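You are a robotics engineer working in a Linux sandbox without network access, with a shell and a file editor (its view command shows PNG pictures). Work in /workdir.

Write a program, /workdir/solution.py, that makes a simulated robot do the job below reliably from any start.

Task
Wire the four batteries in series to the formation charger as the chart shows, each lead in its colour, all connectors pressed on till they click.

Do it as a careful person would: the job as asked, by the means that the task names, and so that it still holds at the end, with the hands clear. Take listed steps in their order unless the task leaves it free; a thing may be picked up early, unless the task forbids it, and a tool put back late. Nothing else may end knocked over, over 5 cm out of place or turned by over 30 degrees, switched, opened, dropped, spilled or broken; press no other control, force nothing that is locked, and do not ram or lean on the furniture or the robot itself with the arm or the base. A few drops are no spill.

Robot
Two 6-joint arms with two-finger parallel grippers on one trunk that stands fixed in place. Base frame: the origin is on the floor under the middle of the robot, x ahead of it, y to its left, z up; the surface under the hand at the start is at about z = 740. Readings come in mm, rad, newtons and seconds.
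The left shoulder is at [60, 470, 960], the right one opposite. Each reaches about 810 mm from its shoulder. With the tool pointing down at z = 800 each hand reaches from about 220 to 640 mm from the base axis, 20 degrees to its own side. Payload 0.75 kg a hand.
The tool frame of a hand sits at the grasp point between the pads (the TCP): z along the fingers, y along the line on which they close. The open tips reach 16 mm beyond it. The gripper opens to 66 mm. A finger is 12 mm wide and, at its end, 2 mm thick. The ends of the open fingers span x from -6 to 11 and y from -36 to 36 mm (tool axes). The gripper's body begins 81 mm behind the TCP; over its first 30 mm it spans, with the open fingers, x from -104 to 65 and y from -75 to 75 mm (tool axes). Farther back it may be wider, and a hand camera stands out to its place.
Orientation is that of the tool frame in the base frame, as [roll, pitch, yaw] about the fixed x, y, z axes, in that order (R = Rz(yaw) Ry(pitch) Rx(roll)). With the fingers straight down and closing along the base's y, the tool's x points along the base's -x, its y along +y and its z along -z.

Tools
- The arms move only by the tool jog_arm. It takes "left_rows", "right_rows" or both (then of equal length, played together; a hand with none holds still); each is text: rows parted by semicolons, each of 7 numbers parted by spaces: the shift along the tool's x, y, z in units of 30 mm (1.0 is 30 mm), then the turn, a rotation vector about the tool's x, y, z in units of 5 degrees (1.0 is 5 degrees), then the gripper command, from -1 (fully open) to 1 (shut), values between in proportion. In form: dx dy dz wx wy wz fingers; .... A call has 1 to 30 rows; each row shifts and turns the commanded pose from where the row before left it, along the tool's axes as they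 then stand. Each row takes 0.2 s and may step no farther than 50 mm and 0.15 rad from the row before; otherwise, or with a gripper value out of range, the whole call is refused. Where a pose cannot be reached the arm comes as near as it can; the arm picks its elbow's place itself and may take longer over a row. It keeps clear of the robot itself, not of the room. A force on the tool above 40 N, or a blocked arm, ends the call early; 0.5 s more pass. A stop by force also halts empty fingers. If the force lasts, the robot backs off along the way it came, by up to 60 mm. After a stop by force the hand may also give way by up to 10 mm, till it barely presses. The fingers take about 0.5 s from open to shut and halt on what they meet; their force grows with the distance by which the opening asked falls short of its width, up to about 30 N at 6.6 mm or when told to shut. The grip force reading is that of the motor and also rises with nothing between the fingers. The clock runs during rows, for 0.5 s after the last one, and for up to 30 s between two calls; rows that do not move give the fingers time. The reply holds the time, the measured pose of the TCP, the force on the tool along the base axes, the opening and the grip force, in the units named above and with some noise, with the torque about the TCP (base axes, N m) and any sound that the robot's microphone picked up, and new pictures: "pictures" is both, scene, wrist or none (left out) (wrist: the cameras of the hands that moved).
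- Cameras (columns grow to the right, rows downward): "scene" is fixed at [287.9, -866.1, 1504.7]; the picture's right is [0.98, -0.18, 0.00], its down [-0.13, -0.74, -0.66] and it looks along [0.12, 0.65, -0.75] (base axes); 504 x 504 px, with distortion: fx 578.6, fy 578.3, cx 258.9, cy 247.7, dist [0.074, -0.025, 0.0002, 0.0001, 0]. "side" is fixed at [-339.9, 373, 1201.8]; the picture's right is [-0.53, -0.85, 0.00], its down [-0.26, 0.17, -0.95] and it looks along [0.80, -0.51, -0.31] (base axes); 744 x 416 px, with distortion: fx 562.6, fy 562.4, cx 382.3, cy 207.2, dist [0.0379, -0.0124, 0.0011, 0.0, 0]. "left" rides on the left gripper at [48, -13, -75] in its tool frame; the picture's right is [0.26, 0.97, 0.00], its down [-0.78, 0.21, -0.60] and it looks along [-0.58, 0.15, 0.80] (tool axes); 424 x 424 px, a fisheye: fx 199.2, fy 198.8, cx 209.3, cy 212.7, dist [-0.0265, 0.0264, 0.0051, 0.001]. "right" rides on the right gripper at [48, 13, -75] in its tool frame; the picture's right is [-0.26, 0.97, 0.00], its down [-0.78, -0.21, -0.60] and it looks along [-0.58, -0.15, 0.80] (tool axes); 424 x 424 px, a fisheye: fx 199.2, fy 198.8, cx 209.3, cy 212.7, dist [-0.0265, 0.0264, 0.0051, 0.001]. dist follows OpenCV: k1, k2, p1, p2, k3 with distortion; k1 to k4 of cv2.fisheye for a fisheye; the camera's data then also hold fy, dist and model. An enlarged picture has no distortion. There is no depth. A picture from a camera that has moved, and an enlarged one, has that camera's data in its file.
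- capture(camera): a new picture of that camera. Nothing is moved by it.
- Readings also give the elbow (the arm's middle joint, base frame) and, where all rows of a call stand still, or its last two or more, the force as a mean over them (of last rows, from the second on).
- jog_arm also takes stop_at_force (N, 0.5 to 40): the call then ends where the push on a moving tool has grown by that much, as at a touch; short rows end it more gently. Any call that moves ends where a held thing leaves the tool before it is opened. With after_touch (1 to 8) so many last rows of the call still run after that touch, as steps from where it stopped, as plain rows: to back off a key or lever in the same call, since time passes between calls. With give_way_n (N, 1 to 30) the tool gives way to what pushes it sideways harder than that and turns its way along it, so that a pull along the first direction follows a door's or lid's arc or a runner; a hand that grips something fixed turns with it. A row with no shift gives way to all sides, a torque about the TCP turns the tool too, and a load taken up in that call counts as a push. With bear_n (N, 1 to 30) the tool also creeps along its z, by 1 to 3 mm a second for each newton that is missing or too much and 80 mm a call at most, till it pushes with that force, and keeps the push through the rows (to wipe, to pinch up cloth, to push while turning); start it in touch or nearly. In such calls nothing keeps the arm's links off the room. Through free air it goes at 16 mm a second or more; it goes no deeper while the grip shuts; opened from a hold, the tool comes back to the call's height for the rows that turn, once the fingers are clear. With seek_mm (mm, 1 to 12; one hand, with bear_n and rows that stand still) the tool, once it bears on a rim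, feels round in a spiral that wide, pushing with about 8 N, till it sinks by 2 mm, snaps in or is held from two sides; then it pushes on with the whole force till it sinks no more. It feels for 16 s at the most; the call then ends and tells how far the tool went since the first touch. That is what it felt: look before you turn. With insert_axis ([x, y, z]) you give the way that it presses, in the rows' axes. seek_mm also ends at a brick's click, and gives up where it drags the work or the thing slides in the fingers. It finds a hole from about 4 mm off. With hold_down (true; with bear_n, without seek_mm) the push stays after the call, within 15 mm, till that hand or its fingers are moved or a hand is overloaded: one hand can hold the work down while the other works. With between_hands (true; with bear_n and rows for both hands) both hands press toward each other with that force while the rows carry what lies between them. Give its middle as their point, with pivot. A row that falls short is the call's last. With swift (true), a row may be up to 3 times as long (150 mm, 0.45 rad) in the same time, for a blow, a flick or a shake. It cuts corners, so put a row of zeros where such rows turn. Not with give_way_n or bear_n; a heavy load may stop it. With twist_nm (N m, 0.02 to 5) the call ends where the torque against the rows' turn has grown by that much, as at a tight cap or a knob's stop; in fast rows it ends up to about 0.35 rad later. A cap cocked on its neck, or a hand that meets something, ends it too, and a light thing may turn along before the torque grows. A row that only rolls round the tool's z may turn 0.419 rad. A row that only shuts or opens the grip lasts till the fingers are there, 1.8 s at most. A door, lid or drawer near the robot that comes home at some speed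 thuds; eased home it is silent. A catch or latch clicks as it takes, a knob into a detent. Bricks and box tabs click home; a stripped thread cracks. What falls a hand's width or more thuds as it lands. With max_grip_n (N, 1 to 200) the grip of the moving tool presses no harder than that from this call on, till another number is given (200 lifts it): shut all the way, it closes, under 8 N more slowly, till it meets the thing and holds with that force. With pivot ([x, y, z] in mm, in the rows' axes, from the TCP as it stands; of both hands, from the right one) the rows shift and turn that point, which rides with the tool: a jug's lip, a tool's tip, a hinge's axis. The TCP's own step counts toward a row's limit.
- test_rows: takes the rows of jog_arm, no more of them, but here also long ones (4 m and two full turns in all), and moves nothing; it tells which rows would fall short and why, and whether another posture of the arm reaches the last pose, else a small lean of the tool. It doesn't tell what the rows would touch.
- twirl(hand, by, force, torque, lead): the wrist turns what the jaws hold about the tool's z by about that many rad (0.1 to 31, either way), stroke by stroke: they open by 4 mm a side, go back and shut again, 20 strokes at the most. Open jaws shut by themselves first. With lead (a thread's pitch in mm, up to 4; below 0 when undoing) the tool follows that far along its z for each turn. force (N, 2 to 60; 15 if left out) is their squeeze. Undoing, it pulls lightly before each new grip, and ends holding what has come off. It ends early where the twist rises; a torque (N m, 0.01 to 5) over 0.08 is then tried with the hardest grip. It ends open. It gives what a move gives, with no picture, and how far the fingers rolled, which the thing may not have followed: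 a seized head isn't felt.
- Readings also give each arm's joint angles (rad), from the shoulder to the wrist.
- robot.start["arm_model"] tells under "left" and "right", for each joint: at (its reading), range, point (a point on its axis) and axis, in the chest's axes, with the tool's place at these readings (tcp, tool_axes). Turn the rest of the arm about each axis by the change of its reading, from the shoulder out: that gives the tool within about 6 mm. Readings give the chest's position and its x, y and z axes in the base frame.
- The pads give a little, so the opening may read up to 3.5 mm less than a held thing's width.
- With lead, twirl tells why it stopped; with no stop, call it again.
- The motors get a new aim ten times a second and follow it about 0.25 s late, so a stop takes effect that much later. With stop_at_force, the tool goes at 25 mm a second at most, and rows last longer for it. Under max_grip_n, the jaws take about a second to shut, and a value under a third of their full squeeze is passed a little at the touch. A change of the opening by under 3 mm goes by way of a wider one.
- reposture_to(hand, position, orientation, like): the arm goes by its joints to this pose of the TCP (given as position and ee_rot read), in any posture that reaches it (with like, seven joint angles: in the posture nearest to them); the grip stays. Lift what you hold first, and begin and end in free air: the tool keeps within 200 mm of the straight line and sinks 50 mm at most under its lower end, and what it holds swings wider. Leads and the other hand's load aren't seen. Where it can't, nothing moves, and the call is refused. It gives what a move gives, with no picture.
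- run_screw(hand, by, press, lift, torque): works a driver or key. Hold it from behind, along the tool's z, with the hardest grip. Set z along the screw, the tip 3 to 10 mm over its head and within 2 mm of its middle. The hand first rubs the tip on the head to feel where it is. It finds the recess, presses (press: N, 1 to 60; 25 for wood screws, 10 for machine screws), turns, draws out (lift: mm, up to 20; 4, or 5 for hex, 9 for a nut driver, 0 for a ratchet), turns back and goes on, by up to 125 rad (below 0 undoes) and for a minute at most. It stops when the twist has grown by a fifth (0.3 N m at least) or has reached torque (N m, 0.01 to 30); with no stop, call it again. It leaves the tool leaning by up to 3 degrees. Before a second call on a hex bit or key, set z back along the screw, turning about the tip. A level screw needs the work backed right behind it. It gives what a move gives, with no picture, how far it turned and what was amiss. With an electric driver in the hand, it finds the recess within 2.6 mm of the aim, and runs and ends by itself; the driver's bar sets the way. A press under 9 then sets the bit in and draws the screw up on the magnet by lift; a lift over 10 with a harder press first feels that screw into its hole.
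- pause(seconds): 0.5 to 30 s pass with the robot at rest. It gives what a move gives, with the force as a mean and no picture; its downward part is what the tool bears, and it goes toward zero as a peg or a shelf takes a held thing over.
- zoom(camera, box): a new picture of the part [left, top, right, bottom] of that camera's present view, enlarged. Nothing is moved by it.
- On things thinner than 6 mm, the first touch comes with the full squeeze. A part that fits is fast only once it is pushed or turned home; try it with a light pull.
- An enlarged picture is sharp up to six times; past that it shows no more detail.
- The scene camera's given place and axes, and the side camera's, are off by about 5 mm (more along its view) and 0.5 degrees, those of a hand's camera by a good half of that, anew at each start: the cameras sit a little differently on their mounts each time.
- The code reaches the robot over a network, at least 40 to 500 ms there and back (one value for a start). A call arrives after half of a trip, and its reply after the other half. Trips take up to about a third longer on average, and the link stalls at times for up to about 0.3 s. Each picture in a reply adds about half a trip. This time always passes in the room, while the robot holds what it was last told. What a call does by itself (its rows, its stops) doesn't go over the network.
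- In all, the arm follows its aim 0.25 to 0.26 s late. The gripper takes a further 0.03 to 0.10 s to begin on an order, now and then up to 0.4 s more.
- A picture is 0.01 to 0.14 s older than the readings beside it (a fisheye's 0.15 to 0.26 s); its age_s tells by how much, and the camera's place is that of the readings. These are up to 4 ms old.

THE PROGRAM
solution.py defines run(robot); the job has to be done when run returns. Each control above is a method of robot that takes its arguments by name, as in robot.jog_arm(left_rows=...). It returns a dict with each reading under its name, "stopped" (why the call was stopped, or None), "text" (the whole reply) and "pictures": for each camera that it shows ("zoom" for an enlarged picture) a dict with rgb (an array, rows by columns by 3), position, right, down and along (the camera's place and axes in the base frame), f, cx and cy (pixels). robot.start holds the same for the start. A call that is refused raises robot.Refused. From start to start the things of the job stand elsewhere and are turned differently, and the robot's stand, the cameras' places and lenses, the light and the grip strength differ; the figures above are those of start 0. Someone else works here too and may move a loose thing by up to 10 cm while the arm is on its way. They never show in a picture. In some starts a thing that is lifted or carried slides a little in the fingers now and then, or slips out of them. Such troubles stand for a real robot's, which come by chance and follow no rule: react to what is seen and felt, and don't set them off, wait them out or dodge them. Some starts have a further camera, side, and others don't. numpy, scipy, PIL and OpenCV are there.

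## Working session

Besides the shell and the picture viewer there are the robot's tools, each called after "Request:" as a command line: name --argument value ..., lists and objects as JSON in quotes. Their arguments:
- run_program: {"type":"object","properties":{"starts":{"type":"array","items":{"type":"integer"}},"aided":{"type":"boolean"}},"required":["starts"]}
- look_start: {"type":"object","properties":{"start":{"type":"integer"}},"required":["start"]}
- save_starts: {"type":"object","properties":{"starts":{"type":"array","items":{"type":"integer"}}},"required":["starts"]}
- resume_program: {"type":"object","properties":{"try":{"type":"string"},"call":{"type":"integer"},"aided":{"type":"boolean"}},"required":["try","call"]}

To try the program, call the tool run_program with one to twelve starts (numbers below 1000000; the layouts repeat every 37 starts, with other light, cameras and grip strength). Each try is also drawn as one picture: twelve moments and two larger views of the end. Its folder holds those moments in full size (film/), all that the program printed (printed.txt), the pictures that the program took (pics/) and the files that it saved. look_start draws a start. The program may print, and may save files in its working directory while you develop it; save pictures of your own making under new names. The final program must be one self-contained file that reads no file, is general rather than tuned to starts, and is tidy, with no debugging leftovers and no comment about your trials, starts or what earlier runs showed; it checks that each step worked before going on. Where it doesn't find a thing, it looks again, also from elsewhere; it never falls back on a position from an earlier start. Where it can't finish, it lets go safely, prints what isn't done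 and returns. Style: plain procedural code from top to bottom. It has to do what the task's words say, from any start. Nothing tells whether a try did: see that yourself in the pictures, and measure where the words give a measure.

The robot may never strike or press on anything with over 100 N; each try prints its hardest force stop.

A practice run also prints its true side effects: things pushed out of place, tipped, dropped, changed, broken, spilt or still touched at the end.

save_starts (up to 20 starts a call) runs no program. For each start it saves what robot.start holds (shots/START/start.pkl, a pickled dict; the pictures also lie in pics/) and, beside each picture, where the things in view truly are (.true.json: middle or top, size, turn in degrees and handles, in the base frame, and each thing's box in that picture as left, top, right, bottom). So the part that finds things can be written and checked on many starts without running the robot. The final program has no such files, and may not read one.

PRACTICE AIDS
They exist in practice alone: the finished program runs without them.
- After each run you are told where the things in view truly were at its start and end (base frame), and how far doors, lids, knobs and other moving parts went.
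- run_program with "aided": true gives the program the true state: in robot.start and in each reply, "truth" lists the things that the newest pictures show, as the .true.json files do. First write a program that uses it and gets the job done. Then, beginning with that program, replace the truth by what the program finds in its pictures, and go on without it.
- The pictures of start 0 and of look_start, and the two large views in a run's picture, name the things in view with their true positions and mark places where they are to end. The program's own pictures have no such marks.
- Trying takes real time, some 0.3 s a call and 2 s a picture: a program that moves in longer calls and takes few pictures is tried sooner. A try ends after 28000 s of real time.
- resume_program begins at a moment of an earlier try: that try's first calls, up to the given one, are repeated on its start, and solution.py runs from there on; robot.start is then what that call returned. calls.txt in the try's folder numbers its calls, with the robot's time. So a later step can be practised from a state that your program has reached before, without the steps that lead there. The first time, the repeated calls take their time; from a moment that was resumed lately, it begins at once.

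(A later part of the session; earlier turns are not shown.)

```bash
cd /workdir; cat src/c_see.py
```

```text
# ---------------------------------------------------------------- seeing

def ramp(value, low, high):
    return np.clip((value - low) / (high - low), 0, 1)


def hand_mask(view):
    """The pixels that show the hand itself, or lie outside the fisheye's circle."""
    hand = np.zeros(view.rgb.shape[:2], np.uint8)
    local = place(inverse(view.pose) @ view.tool, finger_points(view.width, 0.8)).reshape(2, len(FINGER_DEPTHS), 6, 3)
    for finger in local:
        for part in zip(finger, finger[1:]):
            if np.vstack(part)[:, 2].min() > 1:
                cv2.fillConvexPoly(hand, cv2.convexHull(np.clip(pixels(view, np.vstack(part)), -9000, 9000).round().astype(np.int32)), 255)
    if view.fisheye is not None:
        v, u = np.indices(hand.shape)
        hand[(np.hypot(u - view.middle[0], v - view.middle[1]) > 1.02 * view.focal[0]) | (v > view.middle[1] + 0.7 * view.focal[1])] = 255
    return hand


def classify(view):
    """Adds maps to a picture: of the hand, of what lies behind each pixel, and from 0 to 255 of the colours."""
    origin, uv = view.pose[:3, 3], np.indices(view.rgb.shape[:2])[::-1].transpose(1, 2, 0)
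    view.hand = hand_mask(view)
    view.reach = np.minimum(fixture_range(origin, rays(view, uv)), 5000).astype(np.float32)
    ground = place(inverse(world.fixture), on_level(view, uv, TABLE))[..., :2]
    bare = (view.reach == 5000) & np.all((ground > BENCH[0]) & (ground < BENCH[1]), -1)
    view.bare = 255 * cv2.erode(bare.astype(np.uint8), np.ones((3, 3)))
    rgb = view.rgb.astype(np.float32)
    smooth = cv2.GaussianBlur(rgb, (0, 0), 1.2)
    table = smooth[bare & (view.hand == 0) & (ground[..., 0] < 220)]
    if len(table) > 3000:
        view.arm.table_colour = np.median(table[table[:, 1] >= np.percentile(table[:, 1], 55)], axis=0)
    r, g, b = np.moveaxis((rgb if view.fisheye is not None else smooth) / view.arm.table_colour, 2, 0)
    tint = np.moveaxis(smooth / view.arm.table_colour, 2, 0)
    greenness = tint[1] - (tint[0] + tint[2]) / 2
    glare = ramp(greenness / (tint[1] + 0.02), -0.06, -0.11) * ramp(tint[1], 0.85, 0.72) * (abs(tint[0] - tint[2]) < 0.15 * tint[1])
    maps = {'red': ramp((r - g) / (r + g + 0.1), 0.14, 0.36), 'blue': ramp((b - r) / (b + r + 0.1), 0.08, 0.26),
            'black': np.maximum(glare, ramp(np.maximum(g + 2.5 * np.clip(greenness, -0.06, 0.03), np.maximum(r, b) - 0.15), 0.72, 0.42)),
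            'table': (abs(tint[0] - tint[1]) < 0.08 * tint[1]) & (abs(tint[2] - tint[1]) < 0.08 * tint[1]) & (g > 0.6),
            'chart': (greenness < -0.08 * tint[1]) & (g > 0.7) & (abs(r - b) < 0.25)}
    view.maps = {name: (255.0 * value).astype(np.uint8) for name, value in maps.items()}
    return view


def sample(image, uv, outside=0):
    """The image's values at these pixels."""
    flat = np.clip(uv, -99, 9999).reshape(-1, 2).astype(np.float32)
    parts = [cv2.remap(image, flat[None, k:k + 30000], None, cv2.INTER_LINEAR, borderValue=outside)[0] for k in range(0, len(flat), 30000)]
    return np.concatenate(parts).reshape(uv.shape[:-1] + image.shape[2:])


def fixture_range(origin, directions):
    """How far rays run before they meet the tray, the batteries or the charger."""
    start, way = place(inverse(world.fixture), origin), directions @ world.fixture[:3, :3] + 1e-9
    reach = np.full(way.shape[:-1], np.inf)
    for low, high in BLOCKS:
        a, b = (low - start) / way, (high - start) / way
        enter, leave = np.minimum(a, b).max(-1), np.maximum(a, b).min(-1)
        reach = np.where((enter < leave) & (enter > 0), np.minimum(reach, enter), reach)
    return reach


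def sightings(view, points):
    """For each point its pixel and distance, whether nothing hides it, and whether bare table lies behind it."""
    local = (points - view.pose[:3, 3]) @ view.pose[:3, :3]
    uv, distance = pixels(view, local), norm(local)
    visible = (sample(view.hand, uv, 255) < 20) & (sample(view.reach, uv) > distance) & (local[..., 2] > 0.3 * distance)
    return uv, distance, visible, sample(view.bare, uv) > 200


def spot_connectors(views, colour, points):
    """The points round which every view shows a lump of this colour as thick as a connector."""
    pro, contra, clear, total = np.zeros((4, len(points)))
    for view in views:
        uv, distance, visible, bare = sightings(view, points)
        mask = ((view.maps[colour] > 110) | (view.hand > 0)).astype(np.uint8)
        size = (sample(cv2.distanceTransform(mask, cv2.DIST_L2, 5), uv) + 0.3) * distance / view.focal[0]
        visible &= distance < 2.3 * view.focal[0]
        pro += visible & (size >= 6.5)
        contra += visible & (size < 4.5)
        clear += visible & bare & (size >= 6.5) & (size < 17)
        total += visible * np.minimum(size, 11)
    score = np.where((pro >= 2) & (clear >= 1) & (contra <= 0.2 * pro), total / np.maximum(pro + contra, 1) + 0.2 * np.minimum(clear, 5), 0)
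    found = []
    while score.max(initial=0) > 0:
        near = norm(points - points[score.argmax()])
        found.append(points[(near < 8) & (score > score.max() - 1)].mean(0))
        score[near < 19] = 0
    return found


def evidence(views, colour, middle, radius, step):
    """Rays round `middle`, how much of the colour each shows, and how much that counts."""
    a, b = combinations(*[np.arange(-radius, radius + 0.1, step)] * 2)
    disc = np.column_stack([a, b])[np.hypot(a, b) <= radius]
    parts = []
    for view in views:
        origin = view.pose[:3, 3]
        across = unit(np.cross(middle - origin, view.pose[:3, 1]))
        points = middle + disc @ np.array([across, unit(np.cross(across, middle - origin))])
        uv, distance, visible, bare = sightings(view, points + 8 * unit(origin - points))
        shown = sample(view.maps[colour], uv) / 255
        weight = np.where(bare | (colour == 'red'), 1 - 0.35 * shown, 1 - shown) * min(1, 1.2 * view.focal[0] / distance.mean())
        parts.append(np.column_stack([np.broadcast_to(origin, points.shape), unit(points - origin), shown, weight])[visible & (weight > 0.05)])
    parts = np.vstack(parts + [np.zeros((0, 8))])
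    for other in world.loose:
        if 17 < norm(other.middle - middle) < 110:
            parts = parts[cylinder_outline(Record(origin=parts[:, :3], way=parts[:, 3:6]), other.middle, other.pose[:3, 2], RADIUS, HEIGHT) > 1.5]
    return Record(origin=parts[:, :3], way=parts[:, 3:6], shown=parts[:, 6], weight=parts[:, 7], step=step)


def cylinder_outline(seen, middle, axis, radius, length):
    """How far each ray passes outside a cylinder's outline."""
    offset = seen.origin - middle
    offset = offset - seen.way * np.einsum('ij,ij->i', offset, seen.way)[:, None]
    cosine = abs(seen.way @ axis)[:, None]
    sine = np.sqrt(np.maximum(1 - cosine ** 2, 1e-8))
    along = abs(offset @ axis)[:, None] / sine
    across = np.sqrt(np.maximum(np.einsum('ij,ij->i', offset, offset)[:, None] - along ** 2, 0))
    angle = np.linspace(0, np.pi / 2, 7)
    support = length / 2 * sine * np.sin(angle) + radius * np.sqrt(np.cos(angle) ** 2 + (cosine * np.sin(angle)) ** 2)
    return (across * np.cos(angle) + along * np.sin(angle) - support).max(1)


def misfit(seen, T, softness, boot=True):
    """The weighted differences between a connector at the pose T and what the rays show."""
    outside = cylinder_outline(seen, place(T, (0, 0, HEIGHT / 2)), T[:3, 2], RADIUS - 0.2, HEIGHT - 0.2)
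    if boot:
        outside = np.minimum(outside, cylinder_outline(seen, place(T, (BOOT_END - 5, 0, BOOT_LEVEL)), T[:3, 0], BOOT_RADIUS, 10))
    return (0.5 - 0.5 * np.tanh(outside / softness) - seen.shown) * seen.weight * seen.step


def refine(seen, T, softness, boot, prior):
    """The pose near T that fits best, and its cost; `prior` gives further residuals for a pose."""
    centre = pose((0, 0, HEIGHT / 2))

    def moved(x):
        return T @ centre @ nudge(x * (1, 1, 1, 0.07, 0.07, 0.07)) @ inverse(centre)

    fit = least_squares(lambda x: np.concatenate([misfit(seen, moved(x), softness, boot), prior(moved(x)), 0.03 * x]),
                        np.zeros(6), max_nfev=14, ftol=1e-4, xtol=1e-3)
    return moved(fit.x), 2 * fit.cost


def on_table(T):
    """A residual that draws a connector's lowest point to the table, as long as it is near."""
    lowest = place(T, (0, 0, HEIGHT / 2))[2] - HEIGHT / 2 * abs(T[2, 2]) - RADIUS * np.sqrt(max(1 - T[2, 2] ** 2, 0) + 1e-4)
    return [3 * np.arctan((lowest - TABLE) / 2)]


def connector_at(T, colour, post=None, **more):
    return Record(pose=T, middle=place(T, (0, 0, HEIGHT / 2)), colour=colour, post=post, partner=None, cable=None, clutter=None, **more)


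def hollowness(views, T, level):
    """From -1 to 1, how surely the pictures show the face of a connector at this level as flat or as having a bore."""
    ring, outward, total = turn(2, HEADINGS[::3])[:, :, 0], np.sign(level - HEIGHT / 2) * T[:3, 2], 0.0
    for view in views:
        way = view.pose[:3, 3] - place(T, (0, 0, level))
        uv, _, visible, _ = sightings(view, place(T, np.vstack([2 * ring, 4.5 * ring, 8.6 * ring]) + level * UP))
        inner, rim = np.split(np.log(sample(view.rgb, uv).sum(-1) + 15.0), [2 * len(ring)])
        contrast, scatter = (np.median(abs(values - np.median(rim))) for values in (inner, rim))
        if visible.all() and norm(way) < 0.5 * view.focal[0] and scatter < max(0.05, min(0.15, 0.5 * contrast)):
            total += ramp(outward @ unit(way), 0.22, 0.4) * (2 * ramp(contrast, 0.05, 0.17) - 1)
    return np.clip(total, -1, 1)


def fit_connector(views, colour, middle):
    """The connector near `middle`, whether it stands, lies or leans."""
    seen = evidence(views, colour, middle, 28, 2.0)
    if len(seen.shown) < 300:
        return None
    lying = [pose((*middle[:2], max(TABLE + RADIUS, middle[2] - 3)), turn(2, heading) @ turn(1, np.pi / 2)) for heading in np.radians([0, 45, 90, 135])]
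    starts = [T @ pose((0, 0, -HEIGHT / 2)) for T in lying + [pose((*middle[:2], max(TABLE + HEIGHT / 2, middle[2])))]]
    T = min((refine(seen, T, 1.8, False, on_table) for T in starts), key=lambda fit: fit[1])[0]
    seen = evidence(views, colour, place(T, (0, 0, HEIGHT / 2)), 26, 1.0)
    T = refine(seen, T, 0.8, False, on_table)[0]
    fits = []
    for end in (T, T @ pose((0, 0, HEIGHT), turn(0, np.pi))):
        rolled = [end @ pose(R=turn(2, angle)) for angle in HEADINGS]
        rolled = [T for T in rolled if place(T, (BOOT_END, 0, BOOT_LEVEL))[2] > TABLE - 1] or rolled
        fit, cost = refine(seen, min(rolled, key=lambda T: np.sum(misfit(seen, T, 0.8) ** 2)), 0.6, True, on_table)
        fits.append((cost + 20 * (hollowness(views, end, HEIGHT) - hollowness(views, end, 0) + (end[2, 2] < -0.7)), fit))
    T = min(fits, key=lambda fit: fit[0])[1]
    return connector_at(T, colour, flaw=flaw(seen, T), margin=abs(fits[0][0] - fits[1][0]))


def flaw(seen, T):
    """The share of a connector's inside that isn't its colour, plus that of a band round it that is."""
    outside = cylinder_outline(seen, place(T, (0, 0, HEIGHT / 2)), T[:3, 2], RADIUS, HEIGHT)
    inner, band = outside < -1.2, (outside > 1.2) & (outside < 5)
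    if inner.sum() * seen.step ** 2 < 150 or band.sum() * seen.step ** 2 < 80:
        return 9.0
    return 4 * np.average(1 - seen.shown[inner], weights=seen.weight[inner]) + np.average(seen.shown[band], weights=seen.weight[band])


def cable_doubt(views, colour, points):
    """From 0 to 1, how much the pictures speak against a cable at each of these points."""
    against, count = 0.1, 0.4
    for view in views:
        uv, distance, visible, bare = sightings(view, points)
        doubt = ramp(sample(view.gaps, uv) * distance / view.focal[0], 0.3, 3.5)
        weight = visible * np.minimum(1, (1.3 * view.focal[0] / distance) ** 2) * np.where(bare | (colour == 'red'), 1, doubt)
        against, count = against + weight * doubt, count + weight
    return np.where(np.minimum(points[:, 2] - TABLE, fixture_distance(points)) < 0.5, 3.0, against / count)


RANKW, CELL, BEAM = 0.15, 30, 600


def ranks(costs, places):
    """For each of these, how many that cost less lie in the same cell of a unit grid."""
    cells = np.round(places).astype(np.int64) @ 601 ** np.arange(places.shape[1], dtype=np.int64)
    order, rank = np.lexsort((costs, cells)), np.zeros(len(costs))
    rank[order] = np.arange(len(costs)) - np.searchsorted(cells[order], cells[order])
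    return rank


def trace_cables(views, colour, ends):
    """The cable that fits the pictures best between any two of these connectors: its cost and its course, by pair."""
    for view in views:
        view.gaps = cv2.distanceTransform((view.maps[colour] < 70).astype(np.uint8), cv2.DIST_L2, 5)
    angle = np.radians(np.arange(0, 360, 15))
    rings = [place(end.pose, turn(2, angle) @ (CABLE_ROOT, 0, BOOT_LEVEL)) for end in ends]
    ring_costs = [4 * cable_doubt(views, colour, ring) + 0.6 * (1 - np.cos(angle)) for ring in rings]
    bend, around = (np.append(v, 0) for v in combinations([0.13, 0.3, 0.6], np.radians(np.arange(0, 360, 60))))
    steps, cables = 27, {}
    for first, ring in enumerate(rings):
        root, heading, rise = combinations(np.argsort(ring_costs[first])[:8], np.radians(np.arange(0, 360, 20)), np.radians(np.arange(-60, 90, 20)))
        course, way, cost = ring[root, None], (turn(2, heading) @ turn(1, -rise))[:, :, 0], ring_costs[first][root]
        for count in range(1, steps + 2):
            across, spin = unit(np.cross(way, UP) + 1e-6), (around + count)[:, None, None]
            ways = (np.cos(bend)[:, None, None] * way
                    + np.sin(bend)[:, None, None] * (np.cos(spin) * across + np.sin(spin) * np.cross(across, way))).reshape(-1, 3)
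            parents = np.tile(np.arange(len(way)), len(bend))
            points = course[parents, -1] + CABLE_LENGTH / steps * ways
            inside = np.min([norm(points - end.middle) for end in ends], axis=0) < 13
            costs = cost[parents] + np.repeat(1.6 * bend ** 2, len(way)) + cable_doubt(views, colour, points) + 0.2 * inside
            keep = np.flatnonzero(ranks(costs, np.hstack([points / 4, ways * 1.6])) == 0)
            keep = keep[np.argsort(costs[keep] + RANKW * ranks(costs[keep], points[keep] / CELL))[:BEAM]]
            course, way, cost = np.concatenate([course[parents[keep]], points[keep, None]], 1), ways[keep], costs[keep]
            for second in range(len(ends)) if count >= steps - 1 else ():
                total = cost + (0.25 * np.maximum(norm(course[:, -1, None] - rings[second]) - 4, 0) + ring_costs[second]).min(1)
                pair = min(first, second), max(first, second)
                if second != first and total.min() < cables.get(pair, (np.inf,))[0]:
                    cables[pair] = total.min(), course[total.argmin()]
    return cables


def pairings(members, singles):
    """All ways to split these into pairs, with up to so many left single."""
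    if not members:
        return [[]]
    ways = pairings(members[1:], singles - 1) if singles else []
    return ways + [[(members[0], other)] + rest for other in members[1:] for rest in pairings([m for m in members[1:] if m != other], singles)]


def find_chart(views):
    """Finds the chart's foot: a straight border with table before it and white board behind it."""
    x, y = np.arange(100, 420, 4.0), np.arange(-400, 500, 4.0)
    ground = place(world.fixture, np.column_stack(combinations(x, y, [TABLE])))
    board, table, count = np.zeros((3, len(ground)))
    for view in views:
        uv, _, visible, _ = sightings(view, ground)
        board += visible * sample(view.maps['chart'], uv) / 255
        table += visible * sample(view.maps['table'], uv) / 255
        count += visible
    board, table = ((v / np.maximum(count, 1)).reshape(len(x), len(y)).astype(np.float32) for v in (board, table))
    cx, cy, angle = combinations(np.arange(120, 330, 4.0), np.arange(-150, 250, 10.0), np.radians(np.arange(-30, 31, 2)))
    feet = pose(np.column_stack([cx, cy, 0 * cx]), turn(2, angle))
    score = 0
    for image, depth in ((board, 7), (table, -7)):
        points = place(feet, [(depth, along, 0) for along in range(-200, 201, 20)])
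        score = score + sample(image, (points[..., 1::-1] - (y[0], x[0])) / 4).mean(1)
    if score.max() > 1.1:
        world.chart, world.chart_width = world.fixture @ feet[score.argmax()], 235.0


def best_vantage(arm, target, distances, cost):
    q, sight = vantage_points(arm, target, distances)
    if not len(q):
        return None, np.inf
    costs = cost(sight) + 0.06 * abs(q[:, 3]) + 0.05 * abs(q - joints(arm)).max(1)
    return q[costs.argmin()], costs.min()


def survey(lookouts, level=TABLE, distances=(240, 290)):
    """Pictures from above of these places of the tray's frame, each by the arm that is better placed."""
    views, targets = [], [place(world.fixture, (x, y, level)) for x, y in lookouts]
    plans = []
    for target in targets:
        options = [(arm, *best_vantage(arm, target, distances, lambda sight: sight[:, 2])) for arm in world.arms]
        plans.append(min(options, key=lambda option: option[2] + 0.0003 * norm(target - option[0].shoulder)))
    for arm, q, _ in sorted(plans, key=lambda plan: (plan[0].parked, plan[0].name)):
        make_way(arm)
        arm.opening = FULL_OPENING
        if q is not None and travel(arm, q):
            views.append(classify(capture(arm)))
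    return views


def find_connectors(views, colour, count, heights):
    """Adds up to so many connectors of a colour, with their middles at about these heights, to the loose ones."""
    points = np.vstack([shifted_to(bench_spots(3, 6), height) for height in heights])
    gaps = fixture_distance(points + 3 * UP)
    points = points[(room_distance(points + 3 * UP, posts=False) > 8) & ((points[:, 2] < TABLE + HEIGHT / 2) | (gaps < 50))]
    others = [other for other in world.loose if other.colour != colour]
    found = [connector_at(pose(spot - HEIGHT / 2 * UP), colour, flaw=9.0) for spot in spot_connectors(views, colour, points)[:count + 4]]
    for second_round in (False, True):
        for k, rough in enumerate(found):
            world.loose = others + found
            if not second_round or sum(norm(other.middle - rough.middle) < 55 for other in found) > 1:
                found[k] = fit_connector(views, colour, rough.middle) or rough
        fits, found = sorted(found, key=lambda fit: fit.flaw), []
        for fit in fits:
            if fit.flaw < (1.6 if second_round else 3.0) and all(norm(fit.middle - other.middle) > 18 for other in found):
                found.append(fit)
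    world.loose = others + found[:count]
    return found[:count]


def inspect(arm, connector):
    """Three enlarged pictures of a connector that show it from above and from its ends, if possible with bare table behind it."""
    target = connector.middle
    q, sight = vantage_points(arm, target, [150, 190], room=22)
    cameras = place(forward(arm, q), arm.mount[:3, 3])
    hidden, end_on = np.zeros(len(q)), np.minimum(abs(sight @ connector.pose[:3, 2]), 0.5)
    for offset in ((18, 0, 0), (-18, 0, 0), (0, 18, 0), (0, -18, 0), (0, 0, 18)):
        blocked = fixture_range(cameras, unit(target + offset - cameras))
        hidden += np.where(blocked < norm(target - cameras), 1.0, 0.25 * np.isfinite(blocked))
    views, used = [], []
    while len(used) < 3 and len(q):
        worth = np.minimum(np.min([norm(sight - other) for other in used], axis=0), 0.85) + end_on if used else -sight[:, 2]
        k = np.argmin(0.4 * hidden - worth + 0.1 * abs(q[:, 3]) + 0.08 * abs(q - joints(arm)).max(1))
        used.append(sight[k])
        if travel(arm, q[k], 30):
            views.append(close_up(arm, target, 48))
    return views


def find_clutter(views, connector):
    """Points round a connector at which the pictures show cables, its own among them, or other connectors."""
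    across = np.arange(-35, 36, 2.5)
    points = connector.middle + np.column_stack(combinations(across, across, across[7:-3]))
    pro, contra = np.zeros((2, len(points)))
    for view in views:
        uv, _, visible, bare = sightings(view, points)
        seen = Record(origin=np.broadcast_to(view.pose[:3, 3], points.shape), way=unit(points - view.pose[:3, 3]))
        beside = cylinder_outline(seen, connector.middle, connector.pose[:3, 2], RADIUS, HEIGHT) > 2
        shown = np.max([sample(view.maps[colour], uv) for colour in COLOURS], axis=0) > 110
        pro += visible * np.where(beside, bare & shown, 0.5)
        contra += visible & beside & ~shown
    return points[(pro >= len(views) / 2 + 0.5) & (contra == 0) & (points[:, 2] > TABLE + 1) & (fixture_distance(points) > 3)]


def examine(arm, connector):
    """Improves a connector's pose from close by; tells whether it is still there."""
    make_way(arm)
    arm.opening, views = FULL_OPENING, []
    for _ in range(2):
        views += inspect(arm, connector)
        fit = fit_connector(views, connector.colour, connector.middle)
        if fit is None or fit.flaw > 1.3 or norm(fit.middle - connector.middle) > 14:
            return False
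        connector.pose, connector.middle, connector.flaw = fit.pose, fit.middle, fit.flaw
        if fit.margin > 15:
            break
    connector.clutter = find_clutter(views, connector)
    return True


def last_look(arm, connector):
    """The pose of the connector before the fingers, or None if it is gone."""
    seen = evidence([close_up(arm, connector.middle, 34)], connector.colour, connector.middle, 26, 0.8)
    if len(seen.shown) < 300:
        return connector.pose
    start = inverse(connector.pose)

    def prior(T):
        return np.append(1.5 * (place(T, (0, 0, HEIGHT / 2)) - connector.middle), 60 * Rotation.from_matrix((start @ T)[:3, :3]).as_rotvec())

    T = refine(seen, connector.pose, 0.6, True, prior)[0]
    moved = norm(place(T, (0, 0, HEIGHT / 2)) - connector.middle) > 4
    return None if moved or max(1.8, connector.flaw + 1) < flaw(seen, T) < 9 else T


def look_in_hand(arm, colour, held):
    """The held connector's pose in the tool's frame."""
    now = tool(arm)
    middle = place(now @ held, (0, 0, HEIGHT / 2))
    seen = evidence([close_up(arm, middle, 32)], colour, middle, 28, 0.7)
    pinch = (0, 0, (PINCH - held[:3, 3]) @ held[:3, 2])

    def prior(T):
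        local = inverse(now) @ T
        slid = place(local, pinch) - place(held, pinch)
        spin = Rotation.from_matrix(held[:3, :3].T @ local[:3, :3]).as_rotvec()
        return np.concatenate([[3 * slid[1], 150 * local[1, 2]], 2 * np.arctan(slid[::2] / 2), np.arctan(spin / 0.15)])

    fits = []
    for slide, pivot in ((0, 0), (0, 0.4), (0, -0.4), (5, 0), (-5, 0)):
        start = now @ pose(PINCH, turn(1, pivot)) @ pose(-PINCH) @ held @ pose((0, 0, slide))
        fits.append(refine(seen, refine(seen, start, 1.2, True, prior)[0], 0.4, True, prior))
    T = min(fits, key=lambda fit: fit[1])[0]
    return centred(inverse(now) @ T) if flaw(seen, T) < 1.5 else held
```

```bash
cd /workdir; cat src/b_air.py; cat src/hooks.py src/dev.py; cat build.sh ev2.sh
```

```text
# ---------------------------------------------------------------- keeping clear

def finger_points(opening, margin=0.0):
    """Points on the fingers' surfaces in the tool's frame, by finger, by depth behind the tip and round the section."""
    side, depth, across, outward = combinations([-1, 1], FINGER_DEPTHS, [0, 0.5, 1], [0, 1])
    back, front = -2.2 - 0.32 * depth - margin, 8 + 0.18 * depth + np.interp(depth, [55, 68], [0, 7]) + margin
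    inner, outer = opening / 2 + 0.08 * depth - margin, opening / 2 + 2.3 + 0.38 * depth + margin
    return np.column_stack([back + across * (front - back), side * (inner + outward * (outer - inner)), 16 - depth + margin * (depth == 0)])


def body_balls(arm):
    """Balls (x, y, z, radius) that cover the gripper's rail, motor and cameras, in the tool's frame."""
    rail = [(x, y, -98, 18) for x in (-10, 10) for y in range(-60, 61, 20)]
    roots = [(x, y, -72, 16) for x in (-10, 10) for y in (-40, -20, 20, 40)]
    big_camera = [(x, y, z, 23) for x, z in ((-108, -127), (-78, -146), (-50, -150)) for y in (-10, 10)]
    return np.array(rail + roots + big_camera + [(54, 14 * arm.side, -83, 15), (0, 0, -135, 42), (0, 0, -185, 50)], float)


def box_distance(points, low, high):
    out = np.maximum(np.subtract(low, points), np.subtract(points, high))
    return norm(np.maximum(out, 0)) + np.minimum(out.max(-1), 0)


def pillar_distance(points, x, y, radius, top):
    out = np.stack([np.hypot(points[..., 0] - x, points[..., 1] - y) - radius, points[..., 2] - top], -1)
    return norm(np.maximum(out, 0)) + np.minimum(out.max(-1), 0)


def rod_distance(points, a, b, radius):
    part = np.clip((points - a) @ (b - a) / max((b - a) @ (b - a), 1e-6), 0, 1)
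    return norm(points - a - part[..., None] * (b - a)) - radius


def fixture_distance(points):
    """How far points are from the tray, the batteries and the charger."""
    return np.min([box_distance(place(inverse(world.fixture), points), low, high) for low, high in BLOCKS], axis=0)


def room_distance(points, spare=None, posts=True):
    """How far points are from all that stands fast; the post named `spare` doesn't count."""
    distances = [points[..., 2] - TABLE, box_distance(points, (-400, -900, 0), (195, 900, 838))]
    distances += [pillar_distance(points, *arm.shoulder[:2], 95, 1000) for arm in world.arms]
    if world.fixture is not None:
        local = place(inverse(world.fixture), points)
        distances += [box_distance(local, low, high) for low, high in BLOCKS + NEIGHBOURS]
        for name, (x, y) in POSTS.items() if posts else ():
            distances.append(pillar_distance(local, x, y, 12.5, POST_FOOT + 0.5))
            if name != spare:
                distances.append(pillar_distance(local, x, y, *((14, POST_FOOT + 35) if name in world.plugged else (6, POST_TOP))))
    if world.chart is not None:
        local = place(inverse(world.chart), points)
        board = 0.94 * local[..., 0] - 0.34 * (local[..., 2] - TABLE)
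        distances.append(np.maximum(box_distance(local, (0, -world.chart_width, 0), (210, world.chart_width, 1012)), -board))
    return np.min(distances, axis=0)


def loose_distance(points, spare=None):
    """How far points are from the connectors that lie about, but for `spare`."""
    distances = [np.full(points.shape[:-1], 500.0)]
    for other in world.loose:
        if other is not spare:
            distances += [rod_distance(points, *place(other.pose, [(0, 0, 7), (0, 0, 26)]), 13),
                          rod_distance(points, *place(other.pose, [(0, 0, 20), (18, 0, 20)]), 4)]
    return np.min(distances, axis=0)


def body_clearance(arm, q, post=None, spare=None):
    """The least gap between the room and the gripper's body or the forearm."""
    elbow, wrist, T = chain(arm, q)
    balls = body_balls(arm)
    forearm = wrist[..., None, :] + np.linspace(0.15, 0.75, 4)[:, None] * (elbow - wrist)[..., None, :]
    points = np.concatenate([place(T, balls[:, :3]), forearm], -2)
    gaps = np.minimum(room_distance(points, post), loose_distance(points, spare))
    return (gaps - np.append(balls[:, 3], [42] * 4)).min(-1)


def finger_clearance(T, opening, post=None, spare=None):
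    points = place(T, finger_points(opening))
    return np.minimum(room_distance(points, post), loose_distance(points, spare)).min(-1)


def clearance(arm, q):
    """The least gap between the room and the arm."""
    tips = place(forward(arm, q), finger_points(arm.opening)[1::6])
    return np.minimum(body_clearance(arm, q), np.minimum(room_distance(tips), loose_distance(tips)).min(-1) - 5)


def between(corners):
    """A joint path through these joint angles, in small steps."""
    return np.vstack([np.linspace(a, b, int(abs(b - a).max() / 0.04) + 2) for a, b in zip(corners, corners[1:])])


def travel(arm, goal, room=45.0):
    """Takes the empty hand to these joint angles, as high over everything as needed."""
    start, best = joints(arm), None
    for lift in (0, 0.1, 0.2, 0.35, 0.5, 0.7):
        rise = np.array([0, -lift, 0, 0, 0, 0])
        path = between([start, np.maximum(start + rise, JOINT_LOW), np.maximum(goal + rise, JOINT_LOW), goal])
        gaps, tips = clearance(arm, path), forward(arm, path)[:, :3, 3]
        needed = np.minimum(room, np.minimum(gaps[0] + 0.3 * norm(tips - tips[0]), gaps[-1] + 0.3 * norm(tips - tips[-1])))
        lack = (needed - gaps).max()
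        if best is None or lack < best[0] - 1:
            best = lack, path, gaps.min() - min(gaps[0], gaps[-1], 10)
        if lack < 3:
            break
    return best[2] > -3 and follow(arm, best[1], 45.0, rest=2)


def park(arm):
    arm.parked = arm.parked or travel(arm, solve(arm, pose(arm.shoulder + (260, 0, 110), DOWN)))


def make_way(arm):
    """Parks the other arm."""
    park(world.arms[arm is world.arms[0]])


def vantage_points(arm, target, distances, room=30.0):
    """Joint angles from which the hand's camera has `target` in free view, and the lines of sight."""
    heading, tilt, roll, distance = combinations(np.radians(np.arange(0, 360, 20)), np.radians([-40, -25, -12, 0, 15, 30, 45]),
                                                 np.radians([-35, -18, 0, 18, 35]), distances)
    R = turn(2, heading) @ turn(1, -tilt) @ turn(0, roll) @ DOWN
    sight = R @ unit(np.array([-0.24, -0.08 * arm.side, 0.97]))
    q = solve(arm, pose(target - R @ arm.mount[:3, 3] - distance[:, None] * sight, R))
    good = (slack(arm, q) > 0.08) & (q[:, 4] > 0.45) & (sight[:, 2] < -0.55) & (abs(q[:, 3]) < 1.3)
    good[good] = clearance(arm, q[good]) > room
    return q[good], sight[good]


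LIMIT=2100
_run=run
TRUTH={}
def fmt(x):
    if isinstance(x,np.ndarray) and x.shape==(4,4): return 'T'+str(x[:3,3].round(1))
    if isinstance(x,Record): return getattr(x,'name',None) or (desc(x.pose) if hasattr(x,'pose') else '')
    if isinstance(x,(list,tuple)): return ''
    return str(x)
def loc(p): return place(inverse(world.fixture),p)
def desc(T):
    m=loc(place(T,(0,0,16.5)))
    return f"({m[0]:.1f},{m[1]:.1f},{m[2]:.1f}) tilt {np.degrees(np.arccos(np.clip(T[2,2],-1,1))):.0f} top@{np.degrees(np.arctan2(T[1,2],T[0,2])):.0f} boot@{np.degrees(np.arctan2(T[1,0],T[0,0])):.0f}/{np.degrees(np.arcsin(T[2,0])):.0f}"
def gdesc(G):
    H=inverse(G); p=place(G,PINCH); z=G[:3,2]
    return f"lean {np.degrees(np.arctan2(G[2,0],-G[2,2])):.0f} s {p[2]:.1f} off {np.hypot(*p[:2]):.1f} around {np.degrees(np.arctan2(-G[0,1],G[1,1])):.0f}"
def truth(p):
    if not TRUTH.get('t'): return ''
    o=np.append(np.round((world.fixture[:2,3]-(25,0))/50)*50+(25,0),0)
    t=min(TRUTH['t'],key=lambda t:norm(t['centre']-o-loc(p)))
    return f"| true {t['centre']-o} err {(loc(p)-(t['centre']-o)).round(1)} tilt {t['tilt']} yaw {t['yaw']}"
def log(*a): print(f"[{world.reply['time']:.0f}s #{NC[0]}]",*a)
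NC=[0]; SAVED=[]
def hook(name,after):
    f=globals()[name]
    def g(*a,**k):
        t0=time.process_time(); r=f(*a,**k); dt=time.process_time()-t0
        m=after(r,*a,**k)
        if m is not None: log(name,m,f'cpu {dt:.0f}' if dt>4 else '')
        return r
    globals()[name]=g
def keep(tag,*x):
    m=world.matches; world.matches=[]; o=[a.optics for a in world.arms]
    for a in world.arms: a.optics=a.optics and Record(**{**vars(slim(a.optics)),'rgb':np.zeros((424,424,0))})
    save(f'{NC[0]:04d}_{tag}.pkl',*x,TRUTH.get('t')); world.matches=m
    for a,v in zip(world.arms,o): a.optics=v
LAST={}
def slim(v):
    w=Record(**vars(v))
    for k in('maps','hand','reach','bare','gaps'): vars(w).pop(k,None)
    return w
def a_obs(r,col):
    return col+''.join(f"\n      {c.colour[:3]} {desc(c.pose)} flaw {c.flaw:.2f} -> {None if c.partner is None else (loc(c.partner.middle)[:2].round(),round(float(c.sureness),1),c.cable is not None)}" for c in world.loose)
hook('observe',a_obs)
def a_find(r,views,col): keep('find_'+col,[slim(v) for v in views])
hook('pair_up',a_find)
hook('best_option',lambda o,l,c:f'NONE of {len(c)}' if o is None else f"{o.cost:.2f}+{o.rest:.2f} {o.arm.name} {loc(o.connector.middle)[:2].round()} {o.post} {gdesc(o.grasp)} {'' if o.direct else 'MOVE'} anchor {loc(o.anchor)[:2].round()}")
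def a_insp(r,arm,t,*a): LAST['insp']=LAST.get('insp',[])+r
hook('inspect',a_insp)
def a_ex(r,arm,c):
    V=LAST.pop('insp',[]); keep('exam',[slim(v) for v in V],c.colour,c.middle); return f"{r} {desc(c.pose)} flaw {c.flaw:.2f} views {len(V)} {truth(c.middle)}"
hook('examine',a_ex)
def a_cu(r,*a): LAST['cu']=r
hook('close_up',a_cu)
def a_ll(r,arm,c):
    keep('last',slim(LAST['cu']),c.colour,c.pose); return 'gone' if r is None else f"{(place(r,(0,0,16.5))-c.middle).round(1)}"
hook('last_look',a_ll)
hook('grip',lambda r,arm,o,*a:f"{o} -> {r}" if o==0 else None)
def a_pick(r,arm,c,g):
    LAST['held']=r; return 'FAILED' if r is None else gdesc(inverse(r))+f" q {joints(arm).round(2)}"
hook('take',a_pick)
hook('lift',lambda r,arm:None if r else 'FAILED')
hook('lay',lambda r,arm,held,l,p,s,spot:f"{r} from {loc(s)[:2].round()} to {loc(spot)[:2].round()} root at {loc(place(tool(arm)@held,CABLE_HANGS)).round()}")
hook('check_posts',lambda r:str(list(world.plugged)))
hook('plug',lambda r,arm,held,l,p,a:p+' '+('OFF' if p not in world.plugged else 'CLICKED' if world.plugged[p].clicked else 'UNCLICKED'))
hook('replug',lambda r,l,e:'done '+e.post)
hook('resting_poses',lambda r,arm,held,*a:desc(r[0]@held) if r else 'NONE')
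def a_ih(r,arm,col,h):
    LAST['held']=r; keep('hand',slim(LAST['cu']),col,h,r); T=tool(arm)@r
    return f"{gdesc(inverse(r))} mouth moved {(r[:3,3]-h[:3,3]).round(1)} now {desc(T)} {truth(place(T,(0,0,16.5)))}"
hook('look_in_hand',a_ih)
hook('carry',lambda r,arm,h,*a,**k:None if r else f"FAILED w {world.reply[arm.name+'_width']}")
TR=[]
def traced(name):
    f=globals()[name]
    def g(arm,*a):
        global send
        s0=send; L=[]; post=a[0] if isinstance(a[0],str) else LAST.get('post'); LAST['post']=post; held=LAST['held']
        def send(arm,aims,rest=1):
            r=s0(arm,aims,rest); e=loc((tool(arm)@held)[:3,3] if name!='press_top' else place(tool(arm),(2.9,0,16)))-(*POSTS[post],0); f=world.reply.get(arm.name+'_mean force')
            L.append(f"({e[0]:.1f},{e[1]:.1f},{e[2]:.1f}"+(f"|{f[2]:.0f}" if f is not None else '')+f"{'*' if world.reply.get('heard') else ''})"); return r
        pre=''
        if name=='lower_on_post':
            c0=world.clicks
            T=tool(arm)@held; m=place(T,(0,0,16.5))
            if TRUTH.get('t'): close_up(arm,m,32)
            pre=f"q {joints(arm).round(2)} {desc(T)} {truth(m)}\n      "
        try: r=f(arm,*a)
        finally: send=s0
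        if name=='lower_on_post':
            T=tool(arm)@held; L.append(f" END {(loc(T[:3,3])-(*POSTS[post],0)).round(1)} {'CLICK' if world.clicks>c0 else ''} {LAST.get('seek')}")
        log(name,post,'FAILED' if r is None and name=='lower_on_post' else '',pre+''.join(L)); return r
    globals()[name]=g
for n in('lower_on_post','bear_down','press_top'): traced(n)
hook('resume',lambda r,arm:LAST.get('text') if world.matches else None)
_send=send
def send(arm,aims,rest=1):
    r=_send(arm,aims,rest)
    if len(aims): LAST['text']=f"lead {((arm.aim-arm.read)*1e3).round()} q {arm.read.round(2)}"
    return r
hook('set_down',lambda r,*a:'done')
hook('sight_fixture',lambda r,arm,reach:f'{arm.name} {len(world.matches[-1].marks) if r[1] else 0}' if reach>100 else None)
hook('travel',lambda r,*a,**k:None if r else 'FAILED')
hook('find_chart',lambda r,*a:f"{loc(world.chart[:3,3]).round()} {world.chart_width} fixture {world.fixture[:2,3].round(1)} res {np.mean([norm(m.miss).mean() for m in world.matches]):.2f} n {len(world.matches)}")
class Rb:
    def __init__(s,robot): s.robot=robot; s.start=robot.start
    def __getattr__(s,k):
        if k=='Refused': return s.robot.Refused
        def f(**kw):
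            if world.reply and world.reply['time']>LIMIT: raise TimeoutError
            r=getattr(s.robot,k)(**kw); NC[0]+=1
            if 'seek_mm' in kw: LAST['seek']=str(r['stopped']).split('):')[-1].split('; the comm')[0][:40]+str([l.split(':')[1] for l in r['text'].split('\n') if 'first touch' in l])
            if r.get('truth') and r.get('pictures'): TRUTH['t']=[t for t in r['truth'] if 'connector' in t['name']] or TRUTH.get('t')
            if world.reply and 'seek_mm' not in kw and (r.get('stopped') or (r.get('heard') and 'snap' not in str(r['heard']))): log('!!',k,r.get('stopped'),r.get('heard'))
            return r
        return f
def run(robot):
    import sys,traceback; sys.stdout=open('log.txt','w',buffering=1)
    try: _run(Rb(robot))
    except Exception: print(traceback.format_exc())
    log('END',sum(getattr(e,'clicked',0) for e in world.plugged.values()),'clicked; cpu',round(time.process_time()))
import os,re,pickle,time
np.set_printoptions(precision=2,suppress=True,linewidth=200)
def startno():
    m=re.search(r'start(\d+)',os.getcwd()); return int(m.group(1)) if m else 0
DOWN=np.diag([-1.,1,-1])
def ori(yaw,tilt,roll=0): return turn(2,np.radians(yaw))@turn(1,-np.radians(tilt))@turn(0,np.radians(roll))@DOWN
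def boot(robot):
    world.robot=robot; world.arms=[new_arm(h,robot.start) for h in('left','right')]; world.matches=[]; world.fixture=None
    note(robot.start)
    for a in world.arms: resume(a)
def cons(r,col=''): return [t for t in r['truth'] if t['name'].endswith(col+' connector')]
def cal(robot,which=('right','left')):
    boot(robot)
    for a in world.arms: park(a)
    first=find_fixture(); V=[]
    for a in sorted(world.arms,key=lambda a:a is not first):
        if a.name in which: V+=calibrate_arm(a)
        park(a)
    for a in world.arms: print(a.name,np.degrees(a.offset).round(1),a.mount_error[:3].round(1),[(len(m.marks),round(float(np.sqrt((m.miss**2).mean())),2)) for m in world.matches if m.view.arm is a])
    print('fixture',world.fixture[:2,3],np.degrees(world.fixture[1,0]).round(2),world.reply['time'])
    return V
def save(name,*x):
    w=dict(vars(world)); w['robot']=None; w['reply']={k:v for k,v in w['reply'].items() if k!='pictures'}
    pickle.dump((w,*x),open(name,'wb'))
def restore(name,robot=None):
    w,*x=pickle.load(open(name,'rb')); vars(world).update(w); world.robot=robot
    return x
#!/bin/bash
# ./build.sh         -> dev build (core + run + dev hooks);  ./build.sh X.py -> core + run + dev + X.py ; ./build.sh final
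cd /workdir/src; cat [a-y]_*.py > ../core.py
if [ "$1" = final ]; then cat ../core.py z_run.py > ../solution.py; else cat ../core.py z_run.py dev.py ${1:-hooks.py} > ../solution.py; fi
python3 -m pyflakes ../solution.py 2>/dev/null | head; python3 -c "import ast;ast.parse(open('../solution.py').read())"
#!/bin/bash
./ev.sh "$@" | grep -v -E '^\[[0-9]*s\] (examine True|take lean|observe|replug|set_down)' | awk '/^      bla/{n++; printf "%s t%s %s f%s>%s%s%s|", $2,$4,$5,$8,$10,$11,$12 $13; next} {if(n)print ""; n=0; print}' | sed -e 's/\.[0-9]\([,)]\)/\1/g' -e 's/\.\]//g' -e 's/(\[//g' -e 's/\(True\|False\))//g' -e 's/top@/@/g' -e 's/ anchor \[/ a[/' -e 's/root at.*//' | cut -c1-330
```

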